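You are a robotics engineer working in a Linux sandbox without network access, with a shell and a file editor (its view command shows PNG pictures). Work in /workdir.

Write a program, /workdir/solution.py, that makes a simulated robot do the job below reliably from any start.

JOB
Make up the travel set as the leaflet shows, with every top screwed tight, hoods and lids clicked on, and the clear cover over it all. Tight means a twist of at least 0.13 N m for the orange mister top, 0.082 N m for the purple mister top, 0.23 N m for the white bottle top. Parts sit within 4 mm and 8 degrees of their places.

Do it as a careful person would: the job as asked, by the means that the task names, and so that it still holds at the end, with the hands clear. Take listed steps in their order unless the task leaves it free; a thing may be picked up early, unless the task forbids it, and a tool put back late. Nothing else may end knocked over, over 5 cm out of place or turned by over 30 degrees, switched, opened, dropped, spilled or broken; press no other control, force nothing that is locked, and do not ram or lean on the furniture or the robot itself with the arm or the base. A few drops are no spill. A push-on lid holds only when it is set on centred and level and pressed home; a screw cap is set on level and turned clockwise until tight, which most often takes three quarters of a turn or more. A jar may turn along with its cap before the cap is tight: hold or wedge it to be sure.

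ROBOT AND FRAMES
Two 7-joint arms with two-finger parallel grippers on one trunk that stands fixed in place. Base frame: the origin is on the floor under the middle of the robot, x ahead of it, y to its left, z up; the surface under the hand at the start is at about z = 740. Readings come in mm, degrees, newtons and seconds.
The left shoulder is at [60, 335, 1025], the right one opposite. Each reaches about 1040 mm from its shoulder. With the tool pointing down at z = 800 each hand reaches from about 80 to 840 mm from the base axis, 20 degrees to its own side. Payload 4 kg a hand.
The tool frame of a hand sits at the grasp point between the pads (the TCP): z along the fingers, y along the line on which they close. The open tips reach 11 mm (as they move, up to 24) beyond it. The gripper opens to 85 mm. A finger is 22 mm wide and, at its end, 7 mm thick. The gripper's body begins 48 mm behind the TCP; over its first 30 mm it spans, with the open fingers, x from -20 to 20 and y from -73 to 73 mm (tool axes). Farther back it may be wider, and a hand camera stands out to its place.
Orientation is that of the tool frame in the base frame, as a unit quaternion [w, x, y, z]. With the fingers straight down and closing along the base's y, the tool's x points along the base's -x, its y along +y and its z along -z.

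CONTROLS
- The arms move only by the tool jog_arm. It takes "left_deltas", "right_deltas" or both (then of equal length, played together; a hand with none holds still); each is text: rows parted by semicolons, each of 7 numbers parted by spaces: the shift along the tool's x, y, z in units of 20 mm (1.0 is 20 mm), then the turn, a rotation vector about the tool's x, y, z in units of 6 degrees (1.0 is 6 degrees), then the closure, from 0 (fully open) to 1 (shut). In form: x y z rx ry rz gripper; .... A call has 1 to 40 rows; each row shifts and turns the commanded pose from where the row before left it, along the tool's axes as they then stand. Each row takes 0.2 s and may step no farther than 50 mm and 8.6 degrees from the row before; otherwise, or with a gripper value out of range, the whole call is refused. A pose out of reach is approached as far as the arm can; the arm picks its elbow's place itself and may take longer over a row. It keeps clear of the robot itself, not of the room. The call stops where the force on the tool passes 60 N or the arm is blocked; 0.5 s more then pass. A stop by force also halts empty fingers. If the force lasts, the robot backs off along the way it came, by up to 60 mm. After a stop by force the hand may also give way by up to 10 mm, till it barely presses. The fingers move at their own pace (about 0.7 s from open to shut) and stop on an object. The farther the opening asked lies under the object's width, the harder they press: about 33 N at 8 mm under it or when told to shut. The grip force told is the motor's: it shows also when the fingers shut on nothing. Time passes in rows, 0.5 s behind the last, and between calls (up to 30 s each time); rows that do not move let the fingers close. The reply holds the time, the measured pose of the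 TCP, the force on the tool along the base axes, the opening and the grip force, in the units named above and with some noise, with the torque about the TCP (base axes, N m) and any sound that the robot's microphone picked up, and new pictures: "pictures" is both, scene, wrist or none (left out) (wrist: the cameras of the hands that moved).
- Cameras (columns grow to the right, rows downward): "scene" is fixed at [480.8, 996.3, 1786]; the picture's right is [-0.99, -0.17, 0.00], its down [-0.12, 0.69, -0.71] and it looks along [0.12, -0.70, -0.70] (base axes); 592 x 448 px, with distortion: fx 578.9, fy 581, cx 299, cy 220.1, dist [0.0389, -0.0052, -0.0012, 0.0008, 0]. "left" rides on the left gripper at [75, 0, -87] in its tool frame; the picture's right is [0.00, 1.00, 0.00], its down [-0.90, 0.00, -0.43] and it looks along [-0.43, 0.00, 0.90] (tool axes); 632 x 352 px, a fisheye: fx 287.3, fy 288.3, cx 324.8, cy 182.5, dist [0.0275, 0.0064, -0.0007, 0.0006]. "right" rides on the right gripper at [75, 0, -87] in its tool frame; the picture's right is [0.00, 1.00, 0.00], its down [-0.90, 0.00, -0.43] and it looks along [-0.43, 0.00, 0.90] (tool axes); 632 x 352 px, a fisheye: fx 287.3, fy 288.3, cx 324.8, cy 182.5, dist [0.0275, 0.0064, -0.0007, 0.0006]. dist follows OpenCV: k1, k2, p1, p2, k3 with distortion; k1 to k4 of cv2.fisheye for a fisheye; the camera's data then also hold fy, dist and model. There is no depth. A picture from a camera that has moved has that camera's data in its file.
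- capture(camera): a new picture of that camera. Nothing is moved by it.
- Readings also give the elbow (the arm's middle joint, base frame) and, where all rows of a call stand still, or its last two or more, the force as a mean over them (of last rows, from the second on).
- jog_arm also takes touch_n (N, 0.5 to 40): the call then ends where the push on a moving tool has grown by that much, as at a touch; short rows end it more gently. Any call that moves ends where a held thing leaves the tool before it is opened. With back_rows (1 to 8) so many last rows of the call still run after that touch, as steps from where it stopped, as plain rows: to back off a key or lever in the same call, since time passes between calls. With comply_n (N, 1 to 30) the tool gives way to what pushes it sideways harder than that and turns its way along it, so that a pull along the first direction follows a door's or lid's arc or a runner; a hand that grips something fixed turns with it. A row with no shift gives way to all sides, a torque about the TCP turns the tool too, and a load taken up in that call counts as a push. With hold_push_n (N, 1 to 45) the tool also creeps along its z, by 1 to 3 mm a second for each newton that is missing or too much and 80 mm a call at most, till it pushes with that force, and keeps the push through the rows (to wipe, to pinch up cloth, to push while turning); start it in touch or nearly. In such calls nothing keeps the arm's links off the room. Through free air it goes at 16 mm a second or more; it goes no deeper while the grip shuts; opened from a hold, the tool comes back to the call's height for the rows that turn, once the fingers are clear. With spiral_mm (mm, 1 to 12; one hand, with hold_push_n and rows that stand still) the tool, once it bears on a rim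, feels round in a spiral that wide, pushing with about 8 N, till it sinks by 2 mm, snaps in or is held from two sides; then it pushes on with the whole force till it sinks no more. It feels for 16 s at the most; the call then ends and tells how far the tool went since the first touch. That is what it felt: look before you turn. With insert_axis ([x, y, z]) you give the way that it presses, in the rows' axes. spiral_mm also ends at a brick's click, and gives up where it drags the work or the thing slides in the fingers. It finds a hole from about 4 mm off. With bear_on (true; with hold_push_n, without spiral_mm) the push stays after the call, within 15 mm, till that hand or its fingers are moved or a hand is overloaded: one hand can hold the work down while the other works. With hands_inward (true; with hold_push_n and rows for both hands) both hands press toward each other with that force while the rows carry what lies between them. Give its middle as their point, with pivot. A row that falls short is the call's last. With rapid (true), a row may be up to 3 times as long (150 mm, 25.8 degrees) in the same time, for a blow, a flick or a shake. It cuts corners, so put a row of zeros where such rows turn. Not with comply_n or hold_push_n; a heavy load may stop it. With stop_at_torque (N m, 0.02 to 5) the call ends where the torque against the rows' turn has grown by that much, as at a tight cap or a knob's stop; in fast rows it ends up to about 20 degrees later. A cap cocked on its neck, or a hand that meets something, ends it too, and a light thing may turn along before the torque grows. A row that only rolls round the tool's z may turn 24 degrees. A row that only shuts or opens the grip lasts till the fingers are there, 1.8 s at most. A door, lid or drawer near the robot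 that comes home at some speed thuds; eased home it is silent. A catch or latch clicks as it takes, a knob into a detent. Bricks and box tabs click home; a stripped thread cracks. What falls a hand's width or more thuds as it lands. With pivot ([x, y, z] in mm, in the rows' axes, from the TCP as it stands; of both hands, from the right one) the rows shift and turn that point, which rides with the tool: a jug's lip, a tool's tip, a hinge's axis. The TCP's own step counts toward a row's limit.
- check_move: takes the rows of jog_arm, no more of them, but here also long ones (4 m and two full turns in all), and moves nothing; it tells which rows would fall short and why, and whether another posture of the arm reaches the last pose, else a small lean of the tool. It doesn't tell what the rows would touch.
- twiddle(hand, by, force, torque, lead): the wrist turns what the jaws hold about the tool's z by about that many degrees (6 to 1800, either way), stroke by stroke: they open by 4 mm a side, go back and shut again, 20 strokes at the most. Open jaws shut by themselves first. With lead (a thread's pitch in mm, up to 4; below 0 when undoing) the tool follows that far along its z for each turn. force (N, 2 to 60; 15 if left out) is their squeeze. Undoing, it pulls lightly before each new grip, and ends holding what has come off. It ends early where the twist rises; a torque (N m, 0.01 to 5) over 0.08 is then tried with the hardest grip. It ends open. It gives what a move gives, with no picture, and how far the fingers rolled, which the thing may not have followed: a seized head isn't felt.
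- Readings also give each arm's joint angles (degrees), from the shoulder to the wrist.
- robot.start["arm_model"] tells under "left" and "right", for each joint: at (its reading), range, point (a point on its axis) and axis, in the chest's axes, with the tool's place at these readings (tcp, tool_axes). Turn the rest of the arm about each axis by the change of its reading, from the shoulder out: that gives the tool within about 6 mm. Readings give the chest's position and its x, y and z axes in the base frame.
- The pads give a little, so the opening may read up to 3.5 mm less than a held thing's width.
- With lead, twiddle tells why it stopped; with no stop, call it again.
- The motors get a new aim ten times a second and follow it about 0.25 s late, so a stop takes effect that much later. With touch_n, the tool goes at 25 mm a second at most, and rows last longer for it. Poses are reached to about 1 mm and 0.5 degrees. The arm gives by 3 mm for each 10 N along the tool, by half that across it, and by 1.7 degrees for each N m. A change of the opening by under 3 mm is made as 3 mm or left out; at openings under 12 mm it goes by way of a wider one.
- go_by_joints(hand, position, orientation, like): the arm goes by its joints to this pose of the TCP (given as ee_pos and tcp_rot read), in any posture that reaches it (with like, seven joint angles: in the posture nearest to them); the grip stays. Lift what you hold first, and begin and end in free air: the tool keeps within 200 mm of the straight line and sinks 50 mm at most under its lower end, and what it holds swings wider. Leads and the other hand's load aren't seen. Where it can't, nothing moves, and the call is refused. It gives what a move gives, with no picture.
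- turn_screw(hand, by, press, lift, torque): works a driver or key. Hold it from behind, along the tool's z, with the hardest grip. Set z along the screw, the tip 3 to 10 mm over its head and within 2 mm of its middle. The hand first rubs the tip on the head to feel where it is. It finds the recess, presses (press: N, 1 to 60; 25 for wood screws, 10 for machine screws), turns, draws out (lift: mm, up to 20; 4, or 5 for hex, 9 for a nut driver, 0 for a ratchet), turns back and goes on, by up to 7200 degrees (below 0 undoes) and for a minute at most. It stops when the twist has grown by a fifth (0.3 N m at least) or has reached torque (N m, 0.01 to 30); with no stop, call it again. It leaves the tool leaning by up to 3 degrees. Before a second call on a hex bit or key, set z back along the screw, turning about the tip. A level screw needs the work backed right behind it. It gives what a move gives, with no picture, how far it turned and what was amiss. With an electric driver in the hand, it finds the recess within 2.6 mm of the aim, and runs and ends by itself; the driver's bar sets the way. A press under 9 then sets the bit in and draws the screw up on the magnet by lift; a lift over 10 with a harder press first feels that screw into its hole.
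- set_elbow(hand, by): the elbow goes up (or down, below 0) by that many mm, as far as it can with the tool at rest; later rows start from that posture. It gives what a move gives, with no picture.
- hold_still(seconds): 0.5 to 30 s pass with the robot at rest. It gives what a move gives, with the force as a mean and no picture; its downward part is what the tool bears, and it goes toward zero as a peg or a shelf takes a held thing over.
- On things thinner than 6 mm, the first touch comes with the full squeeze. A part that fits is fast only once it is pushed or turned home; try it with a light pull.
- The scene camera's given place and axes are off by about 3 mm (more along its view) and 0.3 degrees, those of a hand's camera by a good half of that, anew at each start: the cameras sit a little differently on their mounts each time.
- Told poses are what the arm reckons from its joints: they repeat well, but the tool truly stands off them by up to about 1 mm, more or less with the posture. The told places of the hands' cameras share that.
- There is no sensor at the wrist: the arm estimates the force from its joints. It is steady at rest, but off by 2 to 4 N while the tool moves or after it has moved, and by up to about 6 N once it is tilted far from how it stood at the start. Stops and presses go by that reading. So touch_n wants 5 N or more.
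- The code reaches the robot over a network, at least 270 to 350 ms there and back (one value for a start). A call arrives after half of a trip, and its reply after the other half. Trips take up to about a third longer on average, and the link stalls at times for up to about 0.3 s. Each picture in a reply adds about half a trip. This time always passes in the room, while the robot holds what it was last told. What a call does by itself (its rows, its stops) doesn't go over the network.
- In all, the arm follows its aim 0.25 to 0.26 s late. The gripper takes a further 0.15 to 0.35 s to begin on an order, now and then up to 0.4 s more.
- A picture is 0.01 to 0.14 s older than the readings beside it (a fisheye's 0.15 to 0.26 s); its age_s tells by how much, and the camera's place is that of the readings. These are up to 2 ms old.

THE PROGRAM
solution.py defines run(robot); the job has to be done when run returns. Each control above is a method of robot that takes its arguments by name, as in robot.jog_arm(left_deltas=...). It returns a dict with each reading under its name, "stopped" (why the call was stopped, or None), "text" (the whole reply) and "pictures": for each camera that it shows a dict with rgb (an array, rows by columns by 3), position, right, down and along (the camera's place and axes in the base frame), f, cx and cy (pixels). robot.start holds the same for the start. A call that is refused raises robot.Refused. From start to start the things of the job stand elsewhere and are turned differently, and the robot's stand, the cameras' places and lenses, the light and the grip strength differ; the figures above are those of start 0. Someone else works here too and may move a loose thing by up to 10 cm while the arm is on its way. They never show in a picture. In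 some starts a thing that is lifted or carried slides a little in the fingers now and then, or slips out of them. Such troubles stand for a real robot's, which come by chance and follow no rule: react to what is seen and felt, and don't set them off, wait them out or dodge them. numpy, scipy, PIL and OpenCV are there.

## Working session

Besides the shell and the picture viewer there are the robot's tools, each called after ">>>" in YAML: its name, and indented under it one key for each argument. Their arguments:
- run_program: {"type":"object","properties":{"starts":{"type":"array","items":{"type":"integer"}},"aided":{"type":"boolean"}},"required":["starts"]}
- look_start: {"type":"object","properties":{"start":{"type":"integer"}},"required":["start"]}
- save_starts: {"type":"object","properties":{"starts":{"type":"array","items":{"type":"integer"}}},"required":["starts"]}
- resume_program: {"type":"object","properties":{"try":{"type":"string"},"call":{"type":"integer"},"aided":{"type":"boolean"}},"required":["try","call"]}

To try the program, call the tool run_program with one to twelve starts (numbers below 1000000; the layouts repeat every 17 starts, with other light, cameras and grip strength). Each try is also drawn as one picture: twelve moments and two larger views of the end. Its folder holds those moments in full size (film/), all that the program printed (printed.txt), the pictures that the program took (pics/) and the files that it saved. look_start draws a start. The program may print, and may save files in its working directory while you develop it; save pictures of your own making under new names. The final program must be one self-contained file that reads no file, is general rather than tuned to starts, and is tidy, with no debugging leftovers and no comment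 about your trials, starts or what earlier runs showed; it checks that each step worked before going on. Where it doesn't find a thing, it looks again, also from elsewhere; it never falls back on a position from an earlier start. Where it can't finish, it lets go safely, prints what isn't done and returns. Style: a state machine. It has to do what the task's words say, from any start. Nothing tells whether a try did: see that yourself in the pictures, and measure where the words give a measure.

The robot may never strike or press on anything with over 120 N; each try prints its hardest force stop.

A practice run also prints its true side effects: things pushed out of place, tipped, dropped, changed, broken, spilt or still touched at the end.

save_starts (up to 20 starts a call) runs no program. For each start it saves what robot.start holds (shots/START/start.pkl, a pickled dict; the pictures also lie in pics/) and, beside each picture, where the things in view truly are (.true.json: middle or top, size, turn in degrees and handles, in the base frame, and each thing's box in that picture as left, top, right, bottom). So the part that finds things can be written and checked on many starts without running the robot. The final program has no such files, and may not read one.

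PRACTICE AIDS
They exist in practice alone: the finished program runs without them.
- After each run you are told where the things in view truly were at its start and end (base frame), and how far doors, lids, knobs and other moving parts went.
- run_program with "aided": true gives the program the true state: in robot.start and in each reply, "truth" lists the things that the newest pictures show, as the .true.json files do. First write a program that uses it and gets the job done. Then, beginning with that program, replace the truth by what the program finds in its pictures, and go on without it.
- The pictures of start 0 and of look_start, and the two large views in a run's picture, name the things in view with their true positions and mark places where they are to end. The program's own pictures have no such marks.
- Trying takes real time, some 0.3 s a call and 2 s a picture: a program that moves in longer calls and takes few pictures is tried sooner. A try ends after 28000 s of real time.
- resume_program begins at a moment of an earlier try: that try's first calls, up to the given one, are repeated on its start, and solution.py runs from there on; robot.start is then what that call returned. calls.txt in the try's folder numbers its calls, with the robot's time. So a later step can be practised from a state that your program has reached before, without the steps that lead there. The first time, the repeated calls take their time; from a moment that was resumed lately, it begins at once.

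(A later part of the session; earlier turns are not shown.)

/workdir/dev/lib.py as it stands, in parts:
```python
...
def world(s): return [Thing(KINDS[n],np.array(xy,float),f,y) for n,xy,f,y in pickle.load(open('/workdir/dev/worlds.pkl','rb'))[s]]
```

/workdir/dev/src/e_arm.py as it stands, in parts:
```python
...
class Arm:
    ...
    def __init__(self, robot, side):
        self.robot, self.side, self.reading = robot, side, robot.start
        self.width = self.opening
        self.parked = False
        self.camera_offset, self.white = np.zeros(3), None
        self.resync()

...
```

```bash
cd /workdir; sed -i 's/self.width = self.opening$/self.width = min(85.0, self.opening)/' dev/src/e_arm.py; cat dev/src/[a-e]_*.py dev/e15.py > solution.py; cat dev/base.py | head -150; ls runs
```

```text
import math, pickle
import numpy as np
import cv2
from scipy.spatial.transform import Rotation as Rot
np.set_printoptions(suppress=True, precision=2, linewidth=200)
DOWN = np.diag([-1.0, 1.0, -1.0])
def rz(d): return Rot.from_euler('z', d, degrees=True).as_matrix()
def ry(d): return Rot.from_euler('y', d, degrees=True).as_matrix()
def rx(d): return Rot.from_euler('x', d, degrees=True).as_matrix()
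def qmat(q): return Rot.from_quat([q[1], q[2], q[3], q[0]]).as_matrix()
def matq(R):
    q = Rot.from_matrix(R).as_quat(); return [q[3], q[0], q[1], q[2]]
def tool(az, tilt): return rz(az) @ ry(-tilt) @ DOWN
def clos(w): return min(1.0, max(0.0, 1 - w / 85.0))
def azim(R): return np.degrees(np.arctan2(-R[0, 1], R[1, 1]))

class Bot:
    def __init__(s, robot):
        s.robot = robot; s.r = robot.start; s.verbose = True
        s.g = {h: clos(s.r[h + '_opening'] - (6 if s.r[h + '_grip_force'] > 5 else 0)) for h in ('left', 'right')}
        s.c = {h: s.pose(h) for h in s.g}
    def pose(s, h):
        return np.array(s.r[h + '_ee_pos'], float), qmat(s.r[h + '_tcp_rot'])
    def sync(s, h): s.c[h] = s.pose(h)
    def rows(s, h, way, step=40, astep=8):
        p, R = s.c[h]; out = []
        for p1, R1, g in way:
            p1 = np.array(p1, float)
            rv = Rot.from_matrix(R.T @ R1).as_rotvec(degrees=True)
            n = max(1, math.ceil(max(np.linalg.norm(p1 - p) / step, np.linalg.norm(rv) / astep) - 1e-6))
            d = (p1 - p) / n
            for i in range(n):
                out.append(list(R.T @ d / 20) + list(rv / n / 6) + [g])
                R = R @ Rot.from_rotvec(rv / n, degrees=True).as_matrix()
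            p = p1
        return out
    def jog(s, h, rows, **k):
        for i in range(0, len(rows), 40):
            t = '; '.join(' '.join('%.5f' % x for x in r) for r in rows[i:i + 40])
            s.r = s.robot.jog_arm(**{h + '_deltas': t}, **k)
            p, R = s.c[h]
            for r in rows[i:i + 40]:
                p = p + R @ np.array(r[:3]) * 20; R = R @ Rot.from_rotvec(np.array(r[3:6]) * 6, degrees=True).as_matrix()
            s.c[h] = p, R
            s.g[h] = rows[min(i + 39, len(rows) - 1)][6]
            if s.r['stopped']: s.sync(h); break
            if np.linalg.norm(s.pose(h)[0] - p) > 4 and not k:
                print('   !! short by', s.pose(h)[0] - p, [l[:200] for l in s.r['text'].split('\n') if not l.startswith(('left_', 'right_', 'chest', 'time_s', 'left joints', 'right joints'))]); s.sync(h)
        return s.r
    def move(s, h, p, R=None, g=None, step=40, astep=8, **k):
        R = s.c[h][1] if R is None else R
        g = s.g[h] if g is None else g
        r = s.jog(h, s.rows(h, [(p, R, g)], step, astep), **k)
        q, Q = s.pose(h)
        if s.verbose: print('move', h[0], np.round(p, 1), 'err', q - p, 'rot', Rot.from_matrix(Q @ R.T).as_rotvec(degrees=True), 'F', r[h + '_wrist_force'], 'J', np.round(r[h + '_joint angles']).astype(int), 't', r['time_s'], (r['stopped'] or '')[:70])
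        return r
    def shot(s, cam, name=None):
        r = s.robot.capture(camera=cam)
        s.r = dict(s.r, truth=r.get('truth', []))
        pic = r['pictures'][cam]
        if name:
            pickle.dump((pic, {k: v for k, v in s.r.items() if k != 'pictures'}), open(name + '.pkl', 'wb'))
        return pic
    def cam_at(s, h, c, R, **k):
        return s.move(h, np.array(c, float) - R @ np.array([75, 0, -87.0]), R, **k)

def show(b, h, tag=''):
    r = b.r
    print(tag, r['time_s'], r[h + '_ee_pos'], 'az %.1f' % azim(b.pose(h)[1]), 'F', r[h + '_wrist_force'], 'M', r[h + '_moment'], 'open', r[h + '_opening'], r[h + '_grip_force'],
          [l[:150] for l in r['text'].split('\n') if not l.startswith(('left_', 'right_', 'chest', 'time_s', 'left joints', 'right joints'))] or '')
def truth(b, *names):
    print('      truth', '; '.join('%s %s yaw %d tilt %d %s' % (t['name'][:14], [int(v) for v in t['centre']], t['yaw'], t['tilt'], [int(v) for v in t['foot_top_z']]) for t in b.r.get('truth', []) if any(n in t['name'] and 'cover' not in t['name'].replace(n, '') for n in names)))
def where(b, name, near=None):
    c = [np.array(t['centre']) for t in b.r['truth'] if name in t['name']]
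    return min(c, key=lambda v: np.linalg.norm(v[:2] - near[:2]) if near is not None else 0)
def grip(b, h, w):
    b.jog(h, [[0, 0, 0, 0, 0, 0, clos(w)]]); show(b, h, 'grip %.0f' % w)
def still(b, h, n=3, **k):
    return b.jog(h, [[0, 0, 0, 0, 0, 0, b.g[h]]] * n, **k)
def settle(b, h, p, R, tol=0.4, n=5):
    v, b.verbose = b.verbose, False
    b.move(h, p, R)
    for i in range(n):
        q, Q = b.pose(h); e = np.array(p) - q; er = Rot.from_matrix(R @ Q.T).as_rotvec()
        if np.linalg.norm(e[:2]) < tol and np.degrees(np.linalg.norm(er)) < .3: break
        b.move(h, b.c[h][0] + .7 * e, Rot.from_rotvec(.7 * er).as_matrix() @ b.c[h][1])
    b.verbose = v
    print('settle', i, b.pose(h)[0] - p)
def down(b, h, d, **k): return b.move(h, b.c[h][0] - [0, 0, d], **k)

def top(az, tilt): return rz(az) @ ry(-tilt) @ rz(180) @ DOWN
def flip(b, h, g=None):
    s = 1 if h == 'left' else -1
    a = azim(b.pose(h)[1]); d = (s * (180 - a)) % 360
    n = math.ceil(d / 23)
    b.jog(h, [[0, 0, 0, 0, 0, -s * d / n / 6, b.g[h] if g is None else g]] * n)
def case(b):
    t = [t for t in b.r['truth'] if t['name'] == 'travel case'][0]
    return lambda u, v, z=0: np.array([t['centre'][0], t['centre'][1], z]) + rz(t['yaw']) @ [u, v, 0]

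SH = {'left': np.array([60, 335, 1025.]), 'right': np.array([60, -335, 1025.])}
UP = np.array([0, 0, 1.0])
def bearing(h, p): return np.degrees(np.arctan2(p[1] - SH[h][1], p[0] - SH[h][0]))
def gp(G, R, d=12): return np.array(G, float) - R[:, 2] * d
def G_of(b, h, d=12):
    p, R = b.pose(h); return p + R[:, 2] * d
def joints(b, h, p, R):
    s = 1 if h == 'right' else -1
    like = [s * bearing(h, p) - 35, 40, -60, 100, 70, 45, -s * 60 * (1 if h == 'right' else -1)]
    t = b.r['time_s']
    b.r = b.robot.go_by_joints(hand=h, position=[float(x) for x in p], orientation=[float(x) for x in matq(R)], like=like)
    b.sync(h)
def pick(b, h, P, gz, tilt, w, name, az=None, lift=100, wopen=None, squeeze=8):
    G = np.array([P[0], P[1], gz]); R = top(bearing(h, G) if az is None else az, tilt)
    joints(b, h, gp([G[0], G[1], 960], R), R)
    b.move(h, gp(G + 80 * UP, R), R, g=clos(wopen or w + 18)); b.shot(h, name + '_look')
    b.move(h, gp(G + 25 * UP, R), R); b.move(h, gp(G, R), R, step=10, touch_n=8); grip(b, h, w - squeeze)
    b.shot(h, name + '_grip')
    b.move(h, gp(G + lift * UP, R), R, step=20); b.shot(h, name + '_held')
def carry(b, h, Q, gz, tilt, name, az=None, via=None):
    R = top(bearing(h, Q) if az is None else az, tilt); G = np.array([Q[0], Q[1], gz])
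    back = R[:, 2] * [1, 1, 0]; back /= np.linalg.norm(back)
    z = via or max(gz, G_of(b, h)[2])
    b.move(h, gp([*G_of(b, h)[:2], z], b.c[h][1])); b.move(h, gp([*(G - back * 35)[:2], z], R), R)
    b.move(h, gp(G - back * 35, R), R); b.shot(h, name + '_aim')
    settle(b, h, gp(G, R), R); b.shot(h, name + '_over')
    return R
def arc(G, az0, az1, tilt, g, F=0, d=12, dz=0):
    n = max(1, math.ceil(abs(az1 - az0) / 8)); way = []
    for i in range(n + 1):
        R = top(az0 + (az1 - az0) * i / n, tilt); f = R.T @ (-UP * F)
        way.append((gp(G, R, d) + R @ (f * [.15, .15, .3]) - UP * dz * i / n, R, g))
    return way
def notes(b): return [l[:150] for l in b.r['text'].split('\n') if not l.startswith(('left_', 'right_', 'chest', 'time_s', 'left joints', 'right joints'))] or ''
def stroke(b, h, G, az, span, tilt, w, depth, rep):
    R = top(az + span, tilt); v, b.verbose = b.verbose, False
    b.jog(h, b.rows(h, [(gp(G, top(a, tilt)), top(a, tilt), clos(w + 12)) for a in np.linspace(azim(b.c[h][1]) % 360 - 180, az + span, 10)]))
    e = G_of(b, h) - G
    way = [(gp(G - UP * depth, top(a, tilt)), top(a, tilt), clos(w - 10)) for a in np.linspace(az + span, az - span, 11)]
    b.jog(h, [[0, 0, 0, 0, 0, 0, clos(w - 10)]])
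    b.jog(h, b.rows(h, way, step=12) + [[0] * 6 + [clos(w - 10)]] * 2, pictures='none')
    r = b.r; print('stroke e', e, G_of(b, h) - G, 'F', r[h + '_wrist_force'], 'M', r[h + '_moment'][2], r[h + '_opening'], np.round(r[h + '_joint angles']).astype(int), rep(), notes(b))
    R = top(az - span, tilt)
    b.jog(h, b.rows(h, [(gp(G, R), R, clos(w - 10))], step=12) + [[0] * 6 + [clos(w + 12)]], pictures='none')
    b.verbose = v
def ray(p,uv):
    K=np.array([[p['f'],0,p['cx']],[0,p['fy'],p['cy']],[0,0,1]])
    x=np.array(uv,float).reshape(-1,1,2)
    n=cv2.fisheye.undistortPoints(x,K,np.array(p['dist'],float))[:,0]
    r=np.array(p['right'])*n[:,:1]+np.array(p['down'])*n[:,1:]+np.array(p['along'])
002_start9
003_start0
004_start0
005_start0
006_start9
007_start9
008_start9
009_start9
010_start9
011_start9
012_start9
013_start9
014_start9
015_start9
016_start9
017_start0
018_start0
019_start0
020_start0
021_start0
022_start0
023_start0
024_start1
024_start2
024_start3
024_start4
024_start5
024_start6
024_start7
024_start8
025_start10
025_start11
025_start12
025_start13
025_start14
025_start15
025_start16
025_start9
026_start0
```

>>> run_program:
  starts: [0]

```text
start 0: the program ran to its end; ended at 279 s after 168 calls; force stops 0; side effects: none; picture: runs/027_start0/film.png
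truly, at the start (base frame, mm): travel case middle [733.0, 34.0, 755.0], turned -96.0 degrees; mister bottle middle [632.0, -172.0, 785.0], turned -102.0 degrees; mister bottle middle [641.0, -237.0, 785.0], turned -86.0 degrees; green squeeze bottle middle [606.0, 38.0, 783.0], turned -95.0 degrees; yellow squeeze bottle middle [536.0, -132.0, 783.0], turned -110.0 degrees; pink squeeze bottle middle [565.0, -18.0, 783.0], turned -95.0 degrees; cream pot middle [584.0, 211.0, 755.0], turned -81.0 degrees; cream pot middle [543.0, 115.0, 755.0], turned -74.0 degrees; travel funnel middle [563.0, 290.0, 767.0], turned -107.0 degrees; dropper middle [725.0, -347.0, 788.0], turned -114.0 degrees; cream spatula middle [746.0, -301.0, 785.0], turned -114.0 degrees; case cover middle [734.0, 432.0, 806.0], turned -3.0 degrees; orange mister top middle [773.0, -242.0, 803.0], turned -114.0 degrees; orange mister hood middle [652.0, -306.0, 752.0], turned -89.0 degrees; purple mister top middle [796.0, -192.0, 803.0], turned -114.0 degrees; purple mister hood middle [581.0, -367.0, 752.0], turned -70.0 degrees
truly, at the end (base frame, mm): travel case middle [733.0, 34.0, 755.0], turned -96.0 degrees; mister bottle middle [632.0, -172.0, 785.0], turned -102.0 degrees; mister bottle middle [641.0, -237.0, 785.0], turned -86.0 degrees; green squeeze bottle middle [606.0, 38.0, 783.0], turned -95.0 degrees; yellow squeeze bottle middle [536.0, -132.0, 783.0], turned -110.0 degrees; pink squeeze bottle middle [565.0, -18.0, 783.0], turned -95.0 degrees; cream pot middle [584.0, 211.0, 755.0], turned -81.0 degrees; cream pot middle [543.0, 115.0, 755.0], turned -74.0 degrees; travel funnel middle [563.0, 290.0, 767.0], turned -107.0 degrees; dropper middle [725.0, -347.0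, 788.0], turned -114.0 degrees; cream spatula middle [746.0, -301.0, 785.0], turned -114.0 degrees; case cover middle [734.0, 432.0, 806.0], turned -3.0 degrees; orange mister top middle [773.0, -242.0, 803.0], turned -114.0 degrees; orange mister hood middle [652.0, -306.0, 752.0], turned -89.0 degrees; purple mister top middle [796.0, -192.0, 803.0], turned -114.0 degrees; purple mister hood middle [581.0, -367.0, 752.0], turned -70.0 degrees
(760, 150) direct -0.01  0.62 |  0.81  0.05 | -0.50 -0.62 | -0.17  0.73 |  0.46 -1.17 | > 0.30 -0.69 z-0.03 | >-0.33 -0.02 z-0.13
(760, 150) direct  0.33 -0.25 |  0.41  0.06 | -0.64  0.30 |  0.44 -0.08 |  0.36 -0.02 | > 0.69  0.11 z 0.04 | > 0.19 -0.27 z 0.04
(760, 150) vert    0.64  0.39 |  0.05  0.06 | -0.14 -0.04 |  0.41 -0.30 |  0.31  0.62 | > 0.34  0.47 z 0.04 | > 0.14  0.37 z 0.14
(760, 150) vert    0.72  0.33 |  0.63  0.03 |  0.19 -0.27 |  0.22 -0.04 |  0.14  0.37 | > 0.14  0.37 z-0.26 | >-0.00 -0.02 z-0.16
(760, 150) zig     1.81  0.67 |  0.57 -0.41 | -0.13  1.05 | -0.14 -0.04 | -0.14 -0.04 | > 0.02 -0.16 z-0.56 | >-0.29 -0.43 z-0.16
(760, 150) zig     1.74  1.45 |  0.82 -0.22 | -0.18 -0.26 |  0.48 -0.71 | -0.27  0.66 | >-0.25  0.52 z-0.76 | >-0.22  0.37 z-0.96
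(740, -20) direct -0.32  0.30 | -0.20  0.38 | -0.24  0.28 |  0.74 -0.94 | -0.20  0.13 | >-0.22  0.28 z 0.07 | >-0.25  0.51 z-0.44
(740, -20) direct  0.04 -0.07 |  0.17 -0.02 |  0.21  0.07 |  0.21  0.07 | -0.35  0.23 | >-0.95  0.17 z-0.44 | >-1.18  0.39 z-0.44
(740, -20) vert   -0.06  0.07 |  0.16  0.08 |  0.34 -0.01 | -0.56  0.19 |  0.33  0.22 | > 0.38  0.08 z-1.22 | > 0.26 -0.19 z-0.82
(740, -20) vert   -0.03  0.41 | -0.01 -0.03 | -0.32 -0.47 | -0.02 -0.06 |  0.20  0.17 | > 0.34  0.24 z-1.11 | >-0.07  0.29 z-1.22
(740, -20) zig    -0.23 -0.52 |  0.03  0.03 | -0.25  0.15 |  0.12 -0.01 |  0.20  0.40 | > 0.19  0.39 z-1.42 | > 0.24  0.27 z-2.02
(740, -20) zig    -0.21  0.47 |  0.08 -0.33 |  0.45 -0.72 | -0.36  1.09 | -0.32 -0.47 | > 0.00 -0.49 z-1.21 | >-0.40 -0.65 z-1.82
(700, -90) direct  0.15 -0.11 |  0.15 -0.11 |  0.15 -0.11 |  0.15 -0.11 |  0.12 -0.20 | >-0.11 -0.22 z-0.72 | >-0.27 -0.13 z-0.51
(700, -90) direct  0.42  0.10 |  0.31  0.14 | -0.28 -0.06 | -0.34  0.07 | -0.28 -0.06 | > 0.11  0.11 z-0.73 | >-0.25 -0.82 z 0.07
(700, -90) vert    0.70 -0.01 |  0.08 -0.52 |  0.03  0.47 | -0.53  0.14 | -0.23  0.35 | >-0.20  0.44 z-0.13 | > 0.05  0.24 z-0.23
(700, -90) vert    0.39  0.01 |  0.31  0.14 |  0.31 -0.18 |  0.01  0.15 | -0.03  0.59 | >-0.18  0.76 z-0.53 | > 0.17  0.62 z-0.73
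(700, -90) zig     0.89  1.31 | -0.00 -0.38 |  0.13 -0.33 | -0.28  0.80 |  0.02 -0.39 | > 0.04 -0.61 z-0.03 | >-0.44 -0.75 z-0.33
(700, -90) zig     0.89  0.78 |  0.02 -0.39 |  0.01  0.15 | -0.13  0.63 | -0.00 -0.17 | >-0.21  0.13 z 0.47 | > 0.57 -0.06 z 0.37
```

View /workdir/start0/pics/000_scene.png

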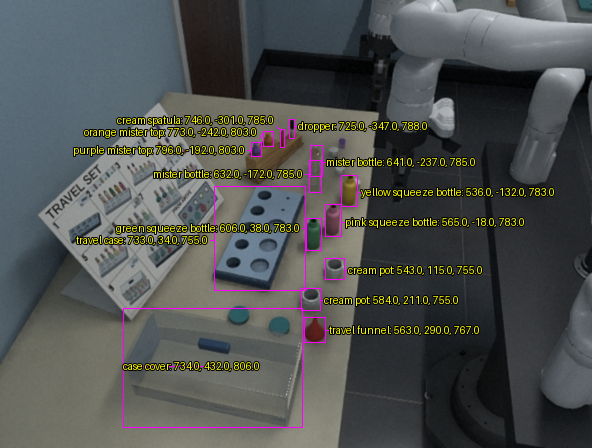

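```bash
cd /workdir; for i in 9 10 11 12 13; do echo "#### e$i"; cat dev/e$i.py; done
```

```text
#### e9
def run(robot):
    b = Bot(robot); h = 'right'
    b.jog(h, [[0, 0, 0, 0, 0, 0, clos(40)]]); b.sync(h)
    down(b, h, -60); b.sync(h); down(b, h, -10); b.sync(h)
    b.move(h, [560, -250, 960], top(0, 0))
    flip(b, 'left', clos(48))
    b.move('left', [560, 50, 1000], top(-90, 60))
    b.shot('left', 'a0'); print(b.r['right_ee_pos'])
    b.move(h, [560, -250, 960], top(-90, 0)); b.shot('left', 'a1')
    b.move(h, [560, -300, 960], top(0, 0))
    h = 'left'; C = case(b)
    for name, u in (('green', 0), ('pink', 120)):
        p = where(b, name); p[2] = 797
        R = top(-25, 25); off = -R[:, 2] * 10
        b.move(h, p + off + [0, 0, 110], R, g=clos(48)); b.move(h, p + off, step=15); grip(b, h, 29)
        b.move(h, p + off + [0, 0, 105], step=20)
        q = C(u, 31, 797)
        b.move(h, q + off + [0, 0, 105]); b.move(h, q + off + [0, 0, 36], step=20); b.shot(h, name)
        down(b, h, 35, step=3, touch_n=6); truth(b, name, 'travel case')
        grip(b, h, 44); down(b, h, -90); truth(b, name, 'travel case')
    q = where(b, 'yellow'); q[2] = 797
    R = top(-10, 75)
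    b.move(h, q + [-110, 20, 110], top(-10, 40)); b.move(h, q + [-110, 20, 70], R)
    b.move(h, q - R[:, 2] * 70); b.shot(h, 'h0'); b.move(h, q - R[:, 2] * 10, step=10, touch_n=8); b.shot(h, 'h1')
    grip(b, h, 28); truth(b, 'squeeze', 'travel case')
    h = 'right'
    q = where(b, 'yellow')
    b.move(h, [q[0], q[1], 920], top(20, 0), g=clos(40)); b.move(h, [q[0], q[1], 851], step=10, touch_n=8); show(b, h)
    b.shot(h, 'h2'); b.shot('scene', 's'); b.shot('left', 'h3')
#### e10
def run(robot):
    b = Bot(robot); h = 'right'
    b.g['left'] = clos(28); b.g['right'] = clos(40)
    grip(b, 'left', 50)
    grip(b, h, 15)
    def yaw(): return [t['yaw'] for t in b.r['truth'] if 'yellow' in t['name']][0]
    a0 = azim(b.pose(h)[1]) - yaw()
    def rep(tag):
        r = b.r
        print(tag, 'rel %.1f' % ((a0 - (azim(b.pose(h)[1]) - yaw())) % 360), r['right_ee_pos'], 'R', r['right_wrist_force'], r['right_moment'], r['right_grip_force'], yaw(), (r['stopped'] or '')[:50])
    def turn(a, **k):
        n = math.ceil(abs(a) / 20)
        b.jog(h, [[0, 0, 0, 0, 0, a / n / 6, b.g[h]]] * n + [[0, 0, 0, 0, 0, 0, b.g[h]]] * 2, **k)
    still(b, h); rep('start')
    turn(100, hold_push_n=3); rep('100')
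    turn(40, hold_push_n=3); rep('140')
    turn(30, hold_push_n=3); rep('170')
    for f in (10, 20, 30, 40):
        grip(b, h, 40); b.sync(h); b.move(h, [700, -32.6, 849], top(20, 0)); 
        a1 = azim(b.pose(h)[1]); grip(b, h, 15)
        if f > 10: a0 = last + azim(b.pose(h)[1]) - yaw()
        else: a0 = rel0 + azim(b.pose(h)[1]) - yaw() if 0 else azim(b.pose(h)[1]) - yaw()
        still(b, h, 8, hold_push_n=f); rep('push %d' % f)
        for i in range(3):
            turn(30, hold_push_n=f); rep('  turn')
        last = ((a0 - (azim(b.pose(h)[1]) - yaw())) % 360)
        truth(b, 'travel case', 'yellow')
#### e11
SH = {'left': np.array([60, 335, 1025.]), 'right': np.array([60, -335, 1025.])}
def bearing(h, p): return np.degrees(np.arctan2(p[1] - SH[h][1], p[0] - SH[h][0]))
def run(robot):
    b = Bot(robot); b.verbose = False
    def go(h, p, t, da=0):
        R = top(bearing(h, p) + da, t)
        b.move(h, p, R); r = b.r
        print(h[0], p, t, da, 'err', b.pose(h)[0] - p, 'J', np.round(r[h + '_joint angles']).astype(int), 'E', np.round(r[h + '_elbow']).astype(int), 'F', r[h + '_wrist_force'], r[h + '_moment'], r['time_s'])
    flip(b, 'left'); go('left', [400, 450, 1050], 10)
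    flip(b, 'right'); h = 'right'
    go(h, [550, -250, 1000], 20)
    for k in range(2):
        go(h, [530, -130, 900], 35); go(h, [780, 170, 950], 35); go(h, [780, 170, 930], 45, 40); go(h, [780, 170, 930], 45, -40)
        go(h, [780, 170, 950], 35); go(h, [850, -200, 930], 35); go(h, [540, -400, 900], 35); go(h, [760, -80, 930], 35, 50); go(h, [760, -80, 930], 35, -50)
    b.r = robot.set_elbow(hand=h, by=-100); b.sync(h); print(np.round(b.r['right_joint angles']), b.r['right_elbow'])
    go(h, [530, -130, 900], 35); go(h, [780, 170, 950], 35); go(h, [530, -130, 900], 35)
    go(h, [400, -450, 1050], 10)
    h = 'left'
    for k in range(2):
        go(h, [530, 280, 900], 35); go(h, [700, 0, 930], 35); go(h, [530, 30, 930], 35); go(h, [790, 270, 930], 35); go(h, [760, 150, 930], 35, 50); go(h, [760, 150, 930], 35, -50)
#### e12
def run(robot):
    b = Bot(robot); h = 'right'
    R = top(20, 10); joints(b, 'left', [400, 450, 1050], R)
    C = case(b)
    M = sorted([np.array(t['centre']) for t in b.r['truth'] if t['name'] == 'mister bottle'], key=lambda p: -p[1])
    for i, P in enumerate(M):
        pick(b, h, P, 800, 38, 33, 'm%d' % i, lift=105); truth(b, 'mister bottle')
        C = case(b); Q = C(-120 + 60 * i, 31)
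        R = carry(b, h, Q, 838, 38, 'm%d' % i); truth(b, 'mister bottle', 'travel case'); print(Q)
        down(b, h, 33, step=4, touch_n=6); truth(b, 'mister bottle', 'travel case')
        grip(b, h, 45); down(b, h, -90); b.shot(h, 'm%d_set' % i); truth(b, 'mister bottle', 'travel case')
    P = where(b, 'orange mister top')
    pick(b, h, P, 835, 38, 24, 'o', lift=90); truth(b, 'orange mister top')
    Q = where(b, 'mister bottle', C(-120, 31))
    R = carry(b, h, Q, 928, 38, 'o'); truth(b, 'orange mister top', 'mister bottle')
    down(b, h, 64, step=8, touch_n=6); truth(b, 'orange mister top', 'mister bottle')
    settle(b, h, gp([Q[0], Q[1], 860], R), R); b.shot(h, 'o_near'); truth(b, 'orange mister top', 'mister bottle')
    down(b, h, 20, step=2, touch_n=6); truth(b, 'orange mister top', 'mister bottle'); b.shot(h, 'o_on')
#### e13
def run(robot):
    b = Bot(robot); h = 'right'
    joints(b, h, [400, -450, 1050], top(-20, 10)); h = 'left'
    T = lambda n: [t for t in b.r['truth'] if t['name'] == n][0]
    P = np.array(T('case cover')['centre']); az = T('case cover')['yaw']; tilt = 50
    R = top(az, 25); joints(b, h, gp([P[0] - 20, P[1], 1000], R), R); b.shot(h, 'cv_pre')
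    G = np.array([P[0], P[1], 870]); R = top(az, tilt)
    b.move(h, gp(G + 70 * UP, R), R, g=clos(45)); b.shot(h, 'cv_look')
    b.move(h, gp(G + 20 * UP, R), R); b.move(h, gp(G, R), R, step=10, touch_n=8); grip(b, h, 4); b.shot(h, 'cv_grip'); truth(b, 'case cover')
    b.move(h, gp(G + 135 * UP, R), R, step=20); show(b, h); b.shot(h, 'cv_held'); truth(b, 'case cover')
    Q = np.array(T('travel case')['centre']); az2 = T('travel case')['yaw']; R = top(az2, tilt)
    b.move(h, gp([(P[0] + Q[0]) / 2 - 60, (P[1] + Q[1]) / 2, 1005], top((az + az2) / 2, tilt)), top((az + az2) / 2, tilt), step=25, astep=5)
    b.move(h, gp([Q[0], Q[1], 1005], R), R, step=25, astep=5); truth(b, 'case cover', 'travel case'); b.shot(h, 'cv_over')
    off = np.array(T('case cover')['centre']) - G_of(b, h); Q = Q - off
    settle(b, h, gp([Q[0], Q[1], 1005], R), R); truth(b, 'case cover', 'travel case')
    down(b, h, 95, step=8, touch_n=7); settle(b, h, gp([Q[0], Q[1], 906], R), R); b.shot(h, 'cv_near'); truth(b, 'case cover', 'travel case')
    down(b, h, 25, step=2, touch_n=8); truth(b, 'case cover', 'travel case'); b.shot(h, 'cv_on')
    grip(b, h, 40); down(b, h, -70); b.shot(h, 'cv_done'); truth(b, 'case cover', 'travel case')
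```

```bash
cd /workdir; cat dev/e14.py; cat dev/data.py dev/mont.py; python - <<'E'
exec(open('/workdir/dev/lib.py').read())
for s in (0,3,9):
    print(s,[(t.kind.name,t.xy.round().tolist(),t.foot,round(t.yaw)) for t in world(s)])
E
```

```text
def run(robot):
    b = Bot(robot); b.verbose = False; views = []
    joints(b, 'left', [400, 450, 1050], top(20, 10))
    for h, pts, park in (('right', [(560, -330), (560, -100), (730, -100), (730, -330)], ([400, -450, 1050], top(-20, 10))),
                   ('left', [(560, 370), (560, 120), (730, 120), (730, 370)], ([400, 450, 1050], top(20, 10)))):
        for i, (x, y) in enumerate(pts):
            R = top(0, 25); p = np.array([x, y, 1040]) - R @ [75, 0, -87]
            if i == 0: joints(b, h, p + [0, 0, 50], R)
            b.jog(h, b.rows(h, [(p, R, 0)]) + [[0] * 7], pictures='wrist')
            views.append((h, b.r['pictures'][h], {k: v for k, v in b.r.items() if k != 'pictures'}))
        if h == 'right': b.move(h, *park)
    pickle.dump(views, open('survey.pkl', 'wb'))
import pickle, glob, json, numpy as np
def survey(s):
    V=pickle.load(open(sorted(glob.glob(f'/workdir/runs/02[345]_start{s}/survey.pkl'))[0],'rb'))
    T={}
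    for h,p,r in V:
        for t in r.get('truth',[]): T[(t['name'],tuple(t['centre']))]=t
    return V,list(T.values())
import sys; sys.path.insert(0,'/workdir/dev')
from cam import *
import glob
run=sys.argv[1]; run=glob.glob('/workdir/runs/'+run+'*')[0]
ims=[]
for n in sys.argv[3:]:
    p,r=pickle.load(open(f'{run}/{n}.pkl','rb'))
    im=p['rgb'].copy(); cv2.putText(im,n,(5,20),0,.7,(255,255,0),2); ims.append(im)
save('a',tile(ims,int(sys.argv[2])))
0 [('case', [734.0, 34.0], 740.0, -96), ('rack', [760.0, -270.0], 740.0, -114), ('cover', [734.0, 432.0], 740.0, -3), ('purple mister top', [796.0, -192.0], 818.0, -114), ('orange mister top', [773.0, -242.0], 818.0, -114), ('spatula', [746.0, -301.0], 746.0, -114), ('dropper', [725.0, -347.0], 746.0, -114), ('green bottle', [606.0, 38.0], 740.0, -95), ('yellow bottle', [536.0, -132.0], 740.0, -110), ('pink bottle', [565.0, -18.0], 740.0, -95), ('funnel', [563.0, 290.0], 740.0, -107), ('pot lid', [732.0, 276.0], 740.0, 0), ('pot lid', [640.0, 290.0], 740.0, 0), ('cream pot', [582.0, 212.0], 740.0, 0), ('cream pot', [542.0, 116.0], 740.0, 0), ('purple hood', [581.0, -367.0], 740.0, -70), ('orange hood', [652.0, -306.0], 740.0, -89), ('white bottle top', [524.0, -192.0], 740.0, 0), ('white bottle top', [572.0, -244.0], 740.0, 0), ('white bottle top', [600.0, -320.0], 740.0, 0), ('mister bottle', [632.0, -172.0], 740.0, 0), ('mister bottle', [641.0, -237.0], 740.0, 0)]
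3 [('case', [732.0, 23.0], 740.0, -87), ('rack', [786.0, -288.0], 740.0, -99), ('cover', [684.0, 507.0], 740.0, 5), ('purple mister top', [800.0, -205.0], 818.0, -99), ('orange mister top', [792.0, -259.0], 818.0, -99), ('spatula', [781.0, -323.0], 746.0, -99), ('dropper', [773.0, -372.0], 746.0, -99), ('green bottle', [590.0, 23.0], 740.0, -90), ('yellow bottle', [576.0, -127.0], 740.0, -101), ('pink bottle', [558.0, -54.0], 740.0, -63), ('funnel', [561.0, 304.0], 740.0, -74), ('pot lid', [746.0, 298.0], 740.0, 0), ('pot lid', [656.0, 296.0], 740.0, 0), ('cream pot', [564.0, 206.0], 740.0, 0), ('cream pot', [586.0, 112.0], 740.0, 0), ('purple hood', [556.0, -374.0], 740.0, -121), ('orange hood', [597.0, -318.0], 740.0, -115), ('white bottle top', [528.0, -208.0], 740.0, 0), ('white bottle top', [522.0, -258.0], 740.0, 0), ('white bottle top', [518.0, -318.0], 740.0, 0), ('mister bottle', [708.0, -186.0], 740.0, 0), ('mister bottle', [617.0, -233.0], 740.0, 0)]
9 [('case', [668.0, 27.0], 740.0, -91), ('rack', [750.0, -303.0], 740.0, -80), ('cover', [777.0, 405.0], 740.0, 8), ('purple mister top', [735.0, -219.0], 818.0, -80), ('orange mister top', [745.0, -273.0], 818.0, -80), ('spatula', [756.0, -337.0], 746.0, -80), ('dropper', [764.0, -387.0], 746.0, -80), ('green bottle', [558.0, 48.0], 740.0, -82), ('yellow bottle', [532.0, -99.0], 740.0, -85), ('pink bottle', [559.0, -31.0], 740.0, -91), ('funnel', [565.0, 286.0], 740.0, -87), ('pot lid', [650.0, 260.0], 740.0, 0), ('pot lid', [786.0, 242.0], 740.0, 0), ('cream pot', [538.0, 110.0], 740.0, 0), ('cream pot', [550.0, 186.0], 740.0, 0), ('purple hood', [645.0, -357.0], 740.0, -89), ('orange hood', [661.0, -281.0], 740.0, -84), ('white bottle top', [666.0, -236.0], 740.0, 0), ('white bottle top', [546.0, -152.0], 740.0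, 0), ('white bottle top', [892.0, 54.0], 740.0, 0), ('mister bottle', [646.0, -170.0], 740.0, 0), ('mister bottle', [616.0, -245.0], 740.0, 0)]
```

```bash
cd /workdir; grep -l spiral runs/*/calls.txt; for r in 013 014 015; do echo == $r; grep -E "rel " runs/${r}_*/printed.txt | cut -c1-150 | head -30; done; for r in 018 019 020; do echo == $r; grep -E "stroke" runs/${r}_*/printed.txt | cut -c1-200 | head -24; done
```

```text
== 013
== 014
start rel 0.1 [700.0, -32.7, 850.5] R 0.3 0.26  L [2.2, -1.5, -3.9] -0.18 -103.0 
120 rel 120.0 [700.1, -32.1, 849.4] R -1.3 0.08  L [2.1, -2.0, -3.6] -0.08 -103.0 
123 rel 122.8 [700.1, -32.0, 849.3] R -0.8 0.04  L [2.9, -1.5, -4.3] -0.19 -103.0 
126 rel 126.0 [700.0, -32.0, 849.3] R -1.2 0.16  L [2.1, -0.4, -3.2] -0.33 -103.0 
129 rel 129.0 [700.0, -31.9, 849.3] R -1.2 0.06  L [1.9, -0.8, -2.6] -0.31 -103.0 
132 rel 132.0 [699.9, -32.0, 849.3] R -0.4 0.32  L [1.7, -1.4, -2.8] -0.28 -103.0 
135 rel 134.6 [699.8, -32.0, 849.2] R -0.8 0.14  L [2.0, -1.3, -2.7] -0.34 -103.0 
138 rel 137.8 [700.1, -32.2, 849.2] R -0.8 0.1  L [3.3, -1.3, -3.1] -0.45 -103.0 
141 rel 140.9 [700.0, -32.1, 849.2] R 0.5 0.19  L [3.3, -1.5, -3.7] -0.36 -103.0 
144 rel 143.6 [699.9, -32.1, 849.2] R -0.8 0.19  L [1.8, -1.6, -4.0] -0.32 -103.0 
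147 rel 146.7 [699.7, -32.1, 849.2] R -1.1 0.38  L [1.7, -1.2, -2.6] -0.36 -103.0 
150 rel 149.5 [699.8, -32.1, 849.2] R -2.1 0.37  L [1.9, -1.2, -2.5] -0.38 -103.0 
153 rel 152.9 [699.9, -32.4, 849.1] R -1.2 0.18  L [1.9, -2.0, -3.4] -0.39 -103.0 
156 rel 154.1 [699.8, -32.1, 849.0] R -0.4 0.37  L [2.5, -0.6, -4.0] -0.7 -104.0 
159 rel 154.9 [699.5, -33.1, 848.7] R -0.2 0.71  L [3.2, -1.0, -4.2] -0.85 -106.0 
162 rel 155.0 [699.7, -32.3, 848.9] R -1.1 0.56  L [2.6, -0.8, -4.4] -0.79 -109.0 
165 rel 155.0 [699.9, -32.5, 848.9] R -0.7 0.56  L [2.4, -0.6, -4.5] -0.85 -112.0 
168 rel 154.9 [699.7, -32.3, 848.8] R -0.8 0.65  L [2.3, -0.4, -3.5] -0.96 -115.0 
== 015
start rel 0.0 [700.4, -32.7, 850.4] R [0.3, -0.5, 0.8] [-0.03, -0.12, 0.29] 37.1 -103.0 
100 rel 65.9 [699.4, -33.2, 849.7] R [-1.1, -0.2, 3.1] [-0.04, 0.07, 0.02] 36.3 -137.0 
140 rel 104.7 [699.2, -33.0, 849.4] R [-2.9, -0.4, 2.2] [0.01, -0.17, 0.08] 36.8 -138.0 
170 rel 129.1 [699.1, -32.6, 848.9] R [-2.0, -1.7, 4.8] [0.11, 0.15, 0.16] 36.9 -144.0 
push 10 rel 0.0 [700.4, -32.4, 845.9] R [-5.3, -0.6, 9.8] [-0.29, -0.01, 0.03] 36.9 -143.0 
  turn rel 7.7 [700.3, -33.1, 846.0] R [-2.3, -0.7, 10.7] [-0.2, 0.26, 0.07] 36.5 -165.0 
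  turn rel 9.6 [700.1, -33.1, 846.0] R [-2.3, -2.9, 11.1] [0.05, 0.27, 0.12] 37.0 167.0 
  turn rel 8.8 [699.8, -33.3, 845.9] R [-3.5, -2.1, 8.2] [-0.11, 0.26, 0.08] 37.0 136.0 
push 20 rel 8.8 [701.0, -31.7, 840.7] R [-7.5, -3.5, 20.0] [0.03, 0.08, 0.01] 36.9 136.0 
  turn rel 23.7 [701.3, -32.5, 840.6] R [-7.3, -5.7, 20.2] [-0.05, 0.18, 0.2] 36.8 121.0 
  turn rel 23.5 [701.1, -33.4, 840.5] R [-7.1, -5.7, 20.9] [-0.32, 0.15, 0.12] 36.7 91.0 
  turn rel 23.6 [700.0, -33.9, 840.5] R [-8.3, -4.5, 18.9] [-0.59, 0.15, 0.25] 37.0 61.0 
push 30 rel 22.5 [702.8, -31.0, 829.8] R [-7.6, -6.9, 29.7] [-0.15, -0.01, 0.25] 36.7 96.0 
  turn rel 23.5 [703.3, -32.7, 826.5] R [-7.7, -8.9, 26.4] [-0.18, -0.05, 0.53] 36.3 67.0 
  turn rel 24.0 [703.3, -34.1, 825.2] R [-7.4, -10.1, 29.2] [-0.35, 0.27, 0.38] 36.9 38.0 
  turn rel 21.4 [701.3, -34.4, 818.8] R [-12.1, -11.5, 25.7] [-0.1, -0.05, 0.34] 37.0 5.0 
push 40 rel 21.5 [708.0, -32.7, 816.1] R [-3.6, -11.8, 34.1] [0.25, -0.15, 0.2] 37.2 80.0 
  turn rel 39.9 [712.5, -35.4, 807.6] R [0.2, -0.5, 0.3] [-0.14, -0.1, 0.07] 36.7 80.0 stopped in row 2 (left hand): the held thing left 
  turn rel 39.8 [716.0, -39.2, 807.4] R [-9.4, -11.4, 36.2] [-0.63, 0.48, 0.4] 36.9 50.0 
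  turn rel 46.5 [716.2, -44.4, 796.2] R [-10.8, -14.9, 36.5] [-0.51, 0.93, 0.56] 36.6 27.0 
== 018
== 019
== 020
stroke e [-0.66 -0.71 -0.81] [ 1.41 -1.14 -6.95] F [4.2, 1.8, 0.5] M -0.24 24.1 [ 46  65  14  48  26  43 -66] rel 109 top [772.0, 88.0] 867.0 tilt 5 bottle [770.0, 89.0] yaw -59 
stroke e [-0.83 -1.97  0.93] [-0.65  0.15 -1.2 ] F [-1.6, 0.6, 6.9] M 0.09 24.1 [ 52  66  29  48   6  42 -55] rel 184 top [768.0, 90.0] 865.0 tilt 1 bottle [767.0, 90.0] yaw -57 
stroke e [-0.49 -2.62  1.51] [-1.11 -0.34 -0.96] F [-2.3, 0.7, 7.8] M 0.01 24.1 [ 52  66  31  49   4  42 -54] rel 256 top [767.0, 90.0] 864.0 tilt 1 bottle [767.0, 90.0] yaw -61 
stroke e [-0.06 -3.7   1.5 ] [-0.66 -0.79 -0.3 ] F [-3.7, 0.1, 5.7] M 0.04 24.1 [ 52  66  33  48   2  42 -54] rel 328 top [768.0, 89.0] 864.0 tilt 2 bottle [767.0, 90.0] yaw -66 
stroke e [-0.48 -4.44  2.19] [ 1.96 -0.79  1.2 ] F [-1.8, -2.4, 10.0] M -0.04 24.1 [ 53  67  34  48   0  42 -53] rel 40 top [770.0, 89.0] 864.0 tilt 5 bottle [769.0, 90.0] yaw -70 
stroke e [ 0.58 -0.64  1.18] [ 1.21 -0.58 -1.15] F [-0.7, -0.1, 8.1] M -0.01 24.1 [ 53  67  34  49   1  42 -53] rel 112 top [768.0, 90.0] 862.0 tilt 2 bottle [768.0, 90.0] yaw -74 
stroke e [ 0.87 -1.23  0.61] [ 1.62 -1.27  0.98] F [0.5, 1.1, 8.7] M -0.19 24.4 [ 53  67  35  48  -1  42 -52] rel 124 top [768.0, 89.0] 862.0 tilt 2 bottle [768.0, 90.0] yaw -139 
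stroke e [ 0.71 -0.83  2.09] [ 3.76 -0.21  0.59] F [-1.0, -2.1, 15.4] M 0.03 24.1 [ 54  68  38  49  -4  41 -52] rel 137 top [770.0, 90.0] 863.0 tilt 4 bottle [769.0, 90.0] yaw 158 
stroke e [ 0.77 -1.59  2.07] [ 6.11 -0.16 -0.48] F [-1.6, -2.9, 26.9] M 0.16 24.1 [ 56  69  42  50  -9  40 -49] rel 137 top [771.0, 90.0] 864.0 tilt 7 bottle [769.0, 90.0] yaw 83 
```

```bash
cd /workdir; ls -la --time-style=full-iso runs/027_start0 | head; ls -la --time-style=full-iso solution.py; head -c 1500 runs/021_start0/printed.txt; echo; tail -5 runs/021_start0/calls.txt | cut -c1-250
```

```text
total 1168
drwxr-xr-x  4 agent agent    4096 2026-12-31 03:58:44.188690952 +0000 .
drwxr-xr-x 42 agent agent    4096 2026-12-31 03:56:26.740685928 +0000 ..
-rw-r--r--  1 agent agent    3220 1970-01-01 00:00:00.000000000 +0000 calls.txt
drwxr-xr-x  2 agent agent    4096 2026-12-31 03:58:44.172690951 +0000 film
-rw-r--r--  1 agent agent 1133696 1970-01-01 00:00:00.000000000 +0000 film.png
drwxr-xr-x  2 agent agent    4096 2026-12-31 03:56:27.055101353 +0000 pics
-rw-r--r--  1 agent agent    2340 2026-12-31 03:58:36.132700029 +0000 printed.txt
-rw-r--r--  1 agent agent   33126 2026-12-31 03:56:26.747892541 +0000 solution.py
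-rw-r--r-- 1 agent agent 33126 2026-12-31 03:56:11.064990086 +0000 solution.py
joints r [ 400 -450 1050] err [0.  0.1 0.2] [-92.  19. -92. 104.  24.  68. -26.] dt 5.7 
joints l [579. 212. 971.] err [ 0.04  0.13 -0.18] [-30.  35. -66. 102.  53.  47. -44.] dt 3.8 
move l [579.1 212.2 856.9] err [ 0.04 -0.37  0.62] rot [-0.38 -0.2   0.06] F [0.7, 0.7, -0.8] J [-21  41 -50 112  74  32 -64] t 575.9 
move l [579.1 212.2 801.9] err [ 0.54 -0.97 -0.08] rot [-0.38 -0.2   0.06] F [1.9, 0.4, -0.7] J [-16  46 -42 114  90  27 -80] t 577.7 
move l [579.1 212.2 776.9] err [ 0.74 -0.27 -0.48] rot [-0.38 -0.2   0.06] F [1.7, 1.4, -0.4] J [-15  49 -40 114  99  27 -87] t 579.5 
grip 35 582.1 [579.9, 211.6, 777.6] az 166.7 F [2.3, 0.0, 2.3] M [-0.12, 0.19, -0.16] open 42.2 25.6 
move l [579.1 212.2 836.9] err [ 0.64 -1.07  0.02] rot [-0.29 -0.21  0.19] F [1.7, 0.0, -0.9] J [-18  42 -46 113  78  28 -69] t 584.0 
      truth cream pot [583, 210, 814] yaw -81 tilt 0 [799, 829]; cream pot [543, 115, 755] yaw -74 tilt 0 [740, 770]
move l [579.7 211.1 836.9] err [ 0.96 -1.06 -0.22] rot [-0.38 -0.2   0.06] F [0.3, -0.3, -0.3] J [-18  42 -46 112  78  29 -69] t 585.7 
move l [667.6 157.  836.9] err [ 0.69 -0.51  1.38] rot [0.05 0.04 0.21] F [1.7, -0.3, -0.1] J [-12  53 -50  92  69  39 -52] t 587.9 
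move l [667.6 157.  814.9] err [ 1.49 -0.91  1.12] rot [-0.16 -0.19 -0.07] F [0.8, -0.3, -0.5] J [-11  54 -47  93  72  36 -54] t 589.8 
settle 3 [ 0.2  -0.17 -0.58]
      truth travel case [727, 32, 755] yaw -94 tilt 0 [740, 770]; cream pot [705, 146, 792] yaw -84 tilt 1 [776, 807]; crea
519 819.9 s jog_arm
520 820.3 s capture
521 822.0 s jog_arm
522 823.4 s jog_arm
523 823.8 s capture
```

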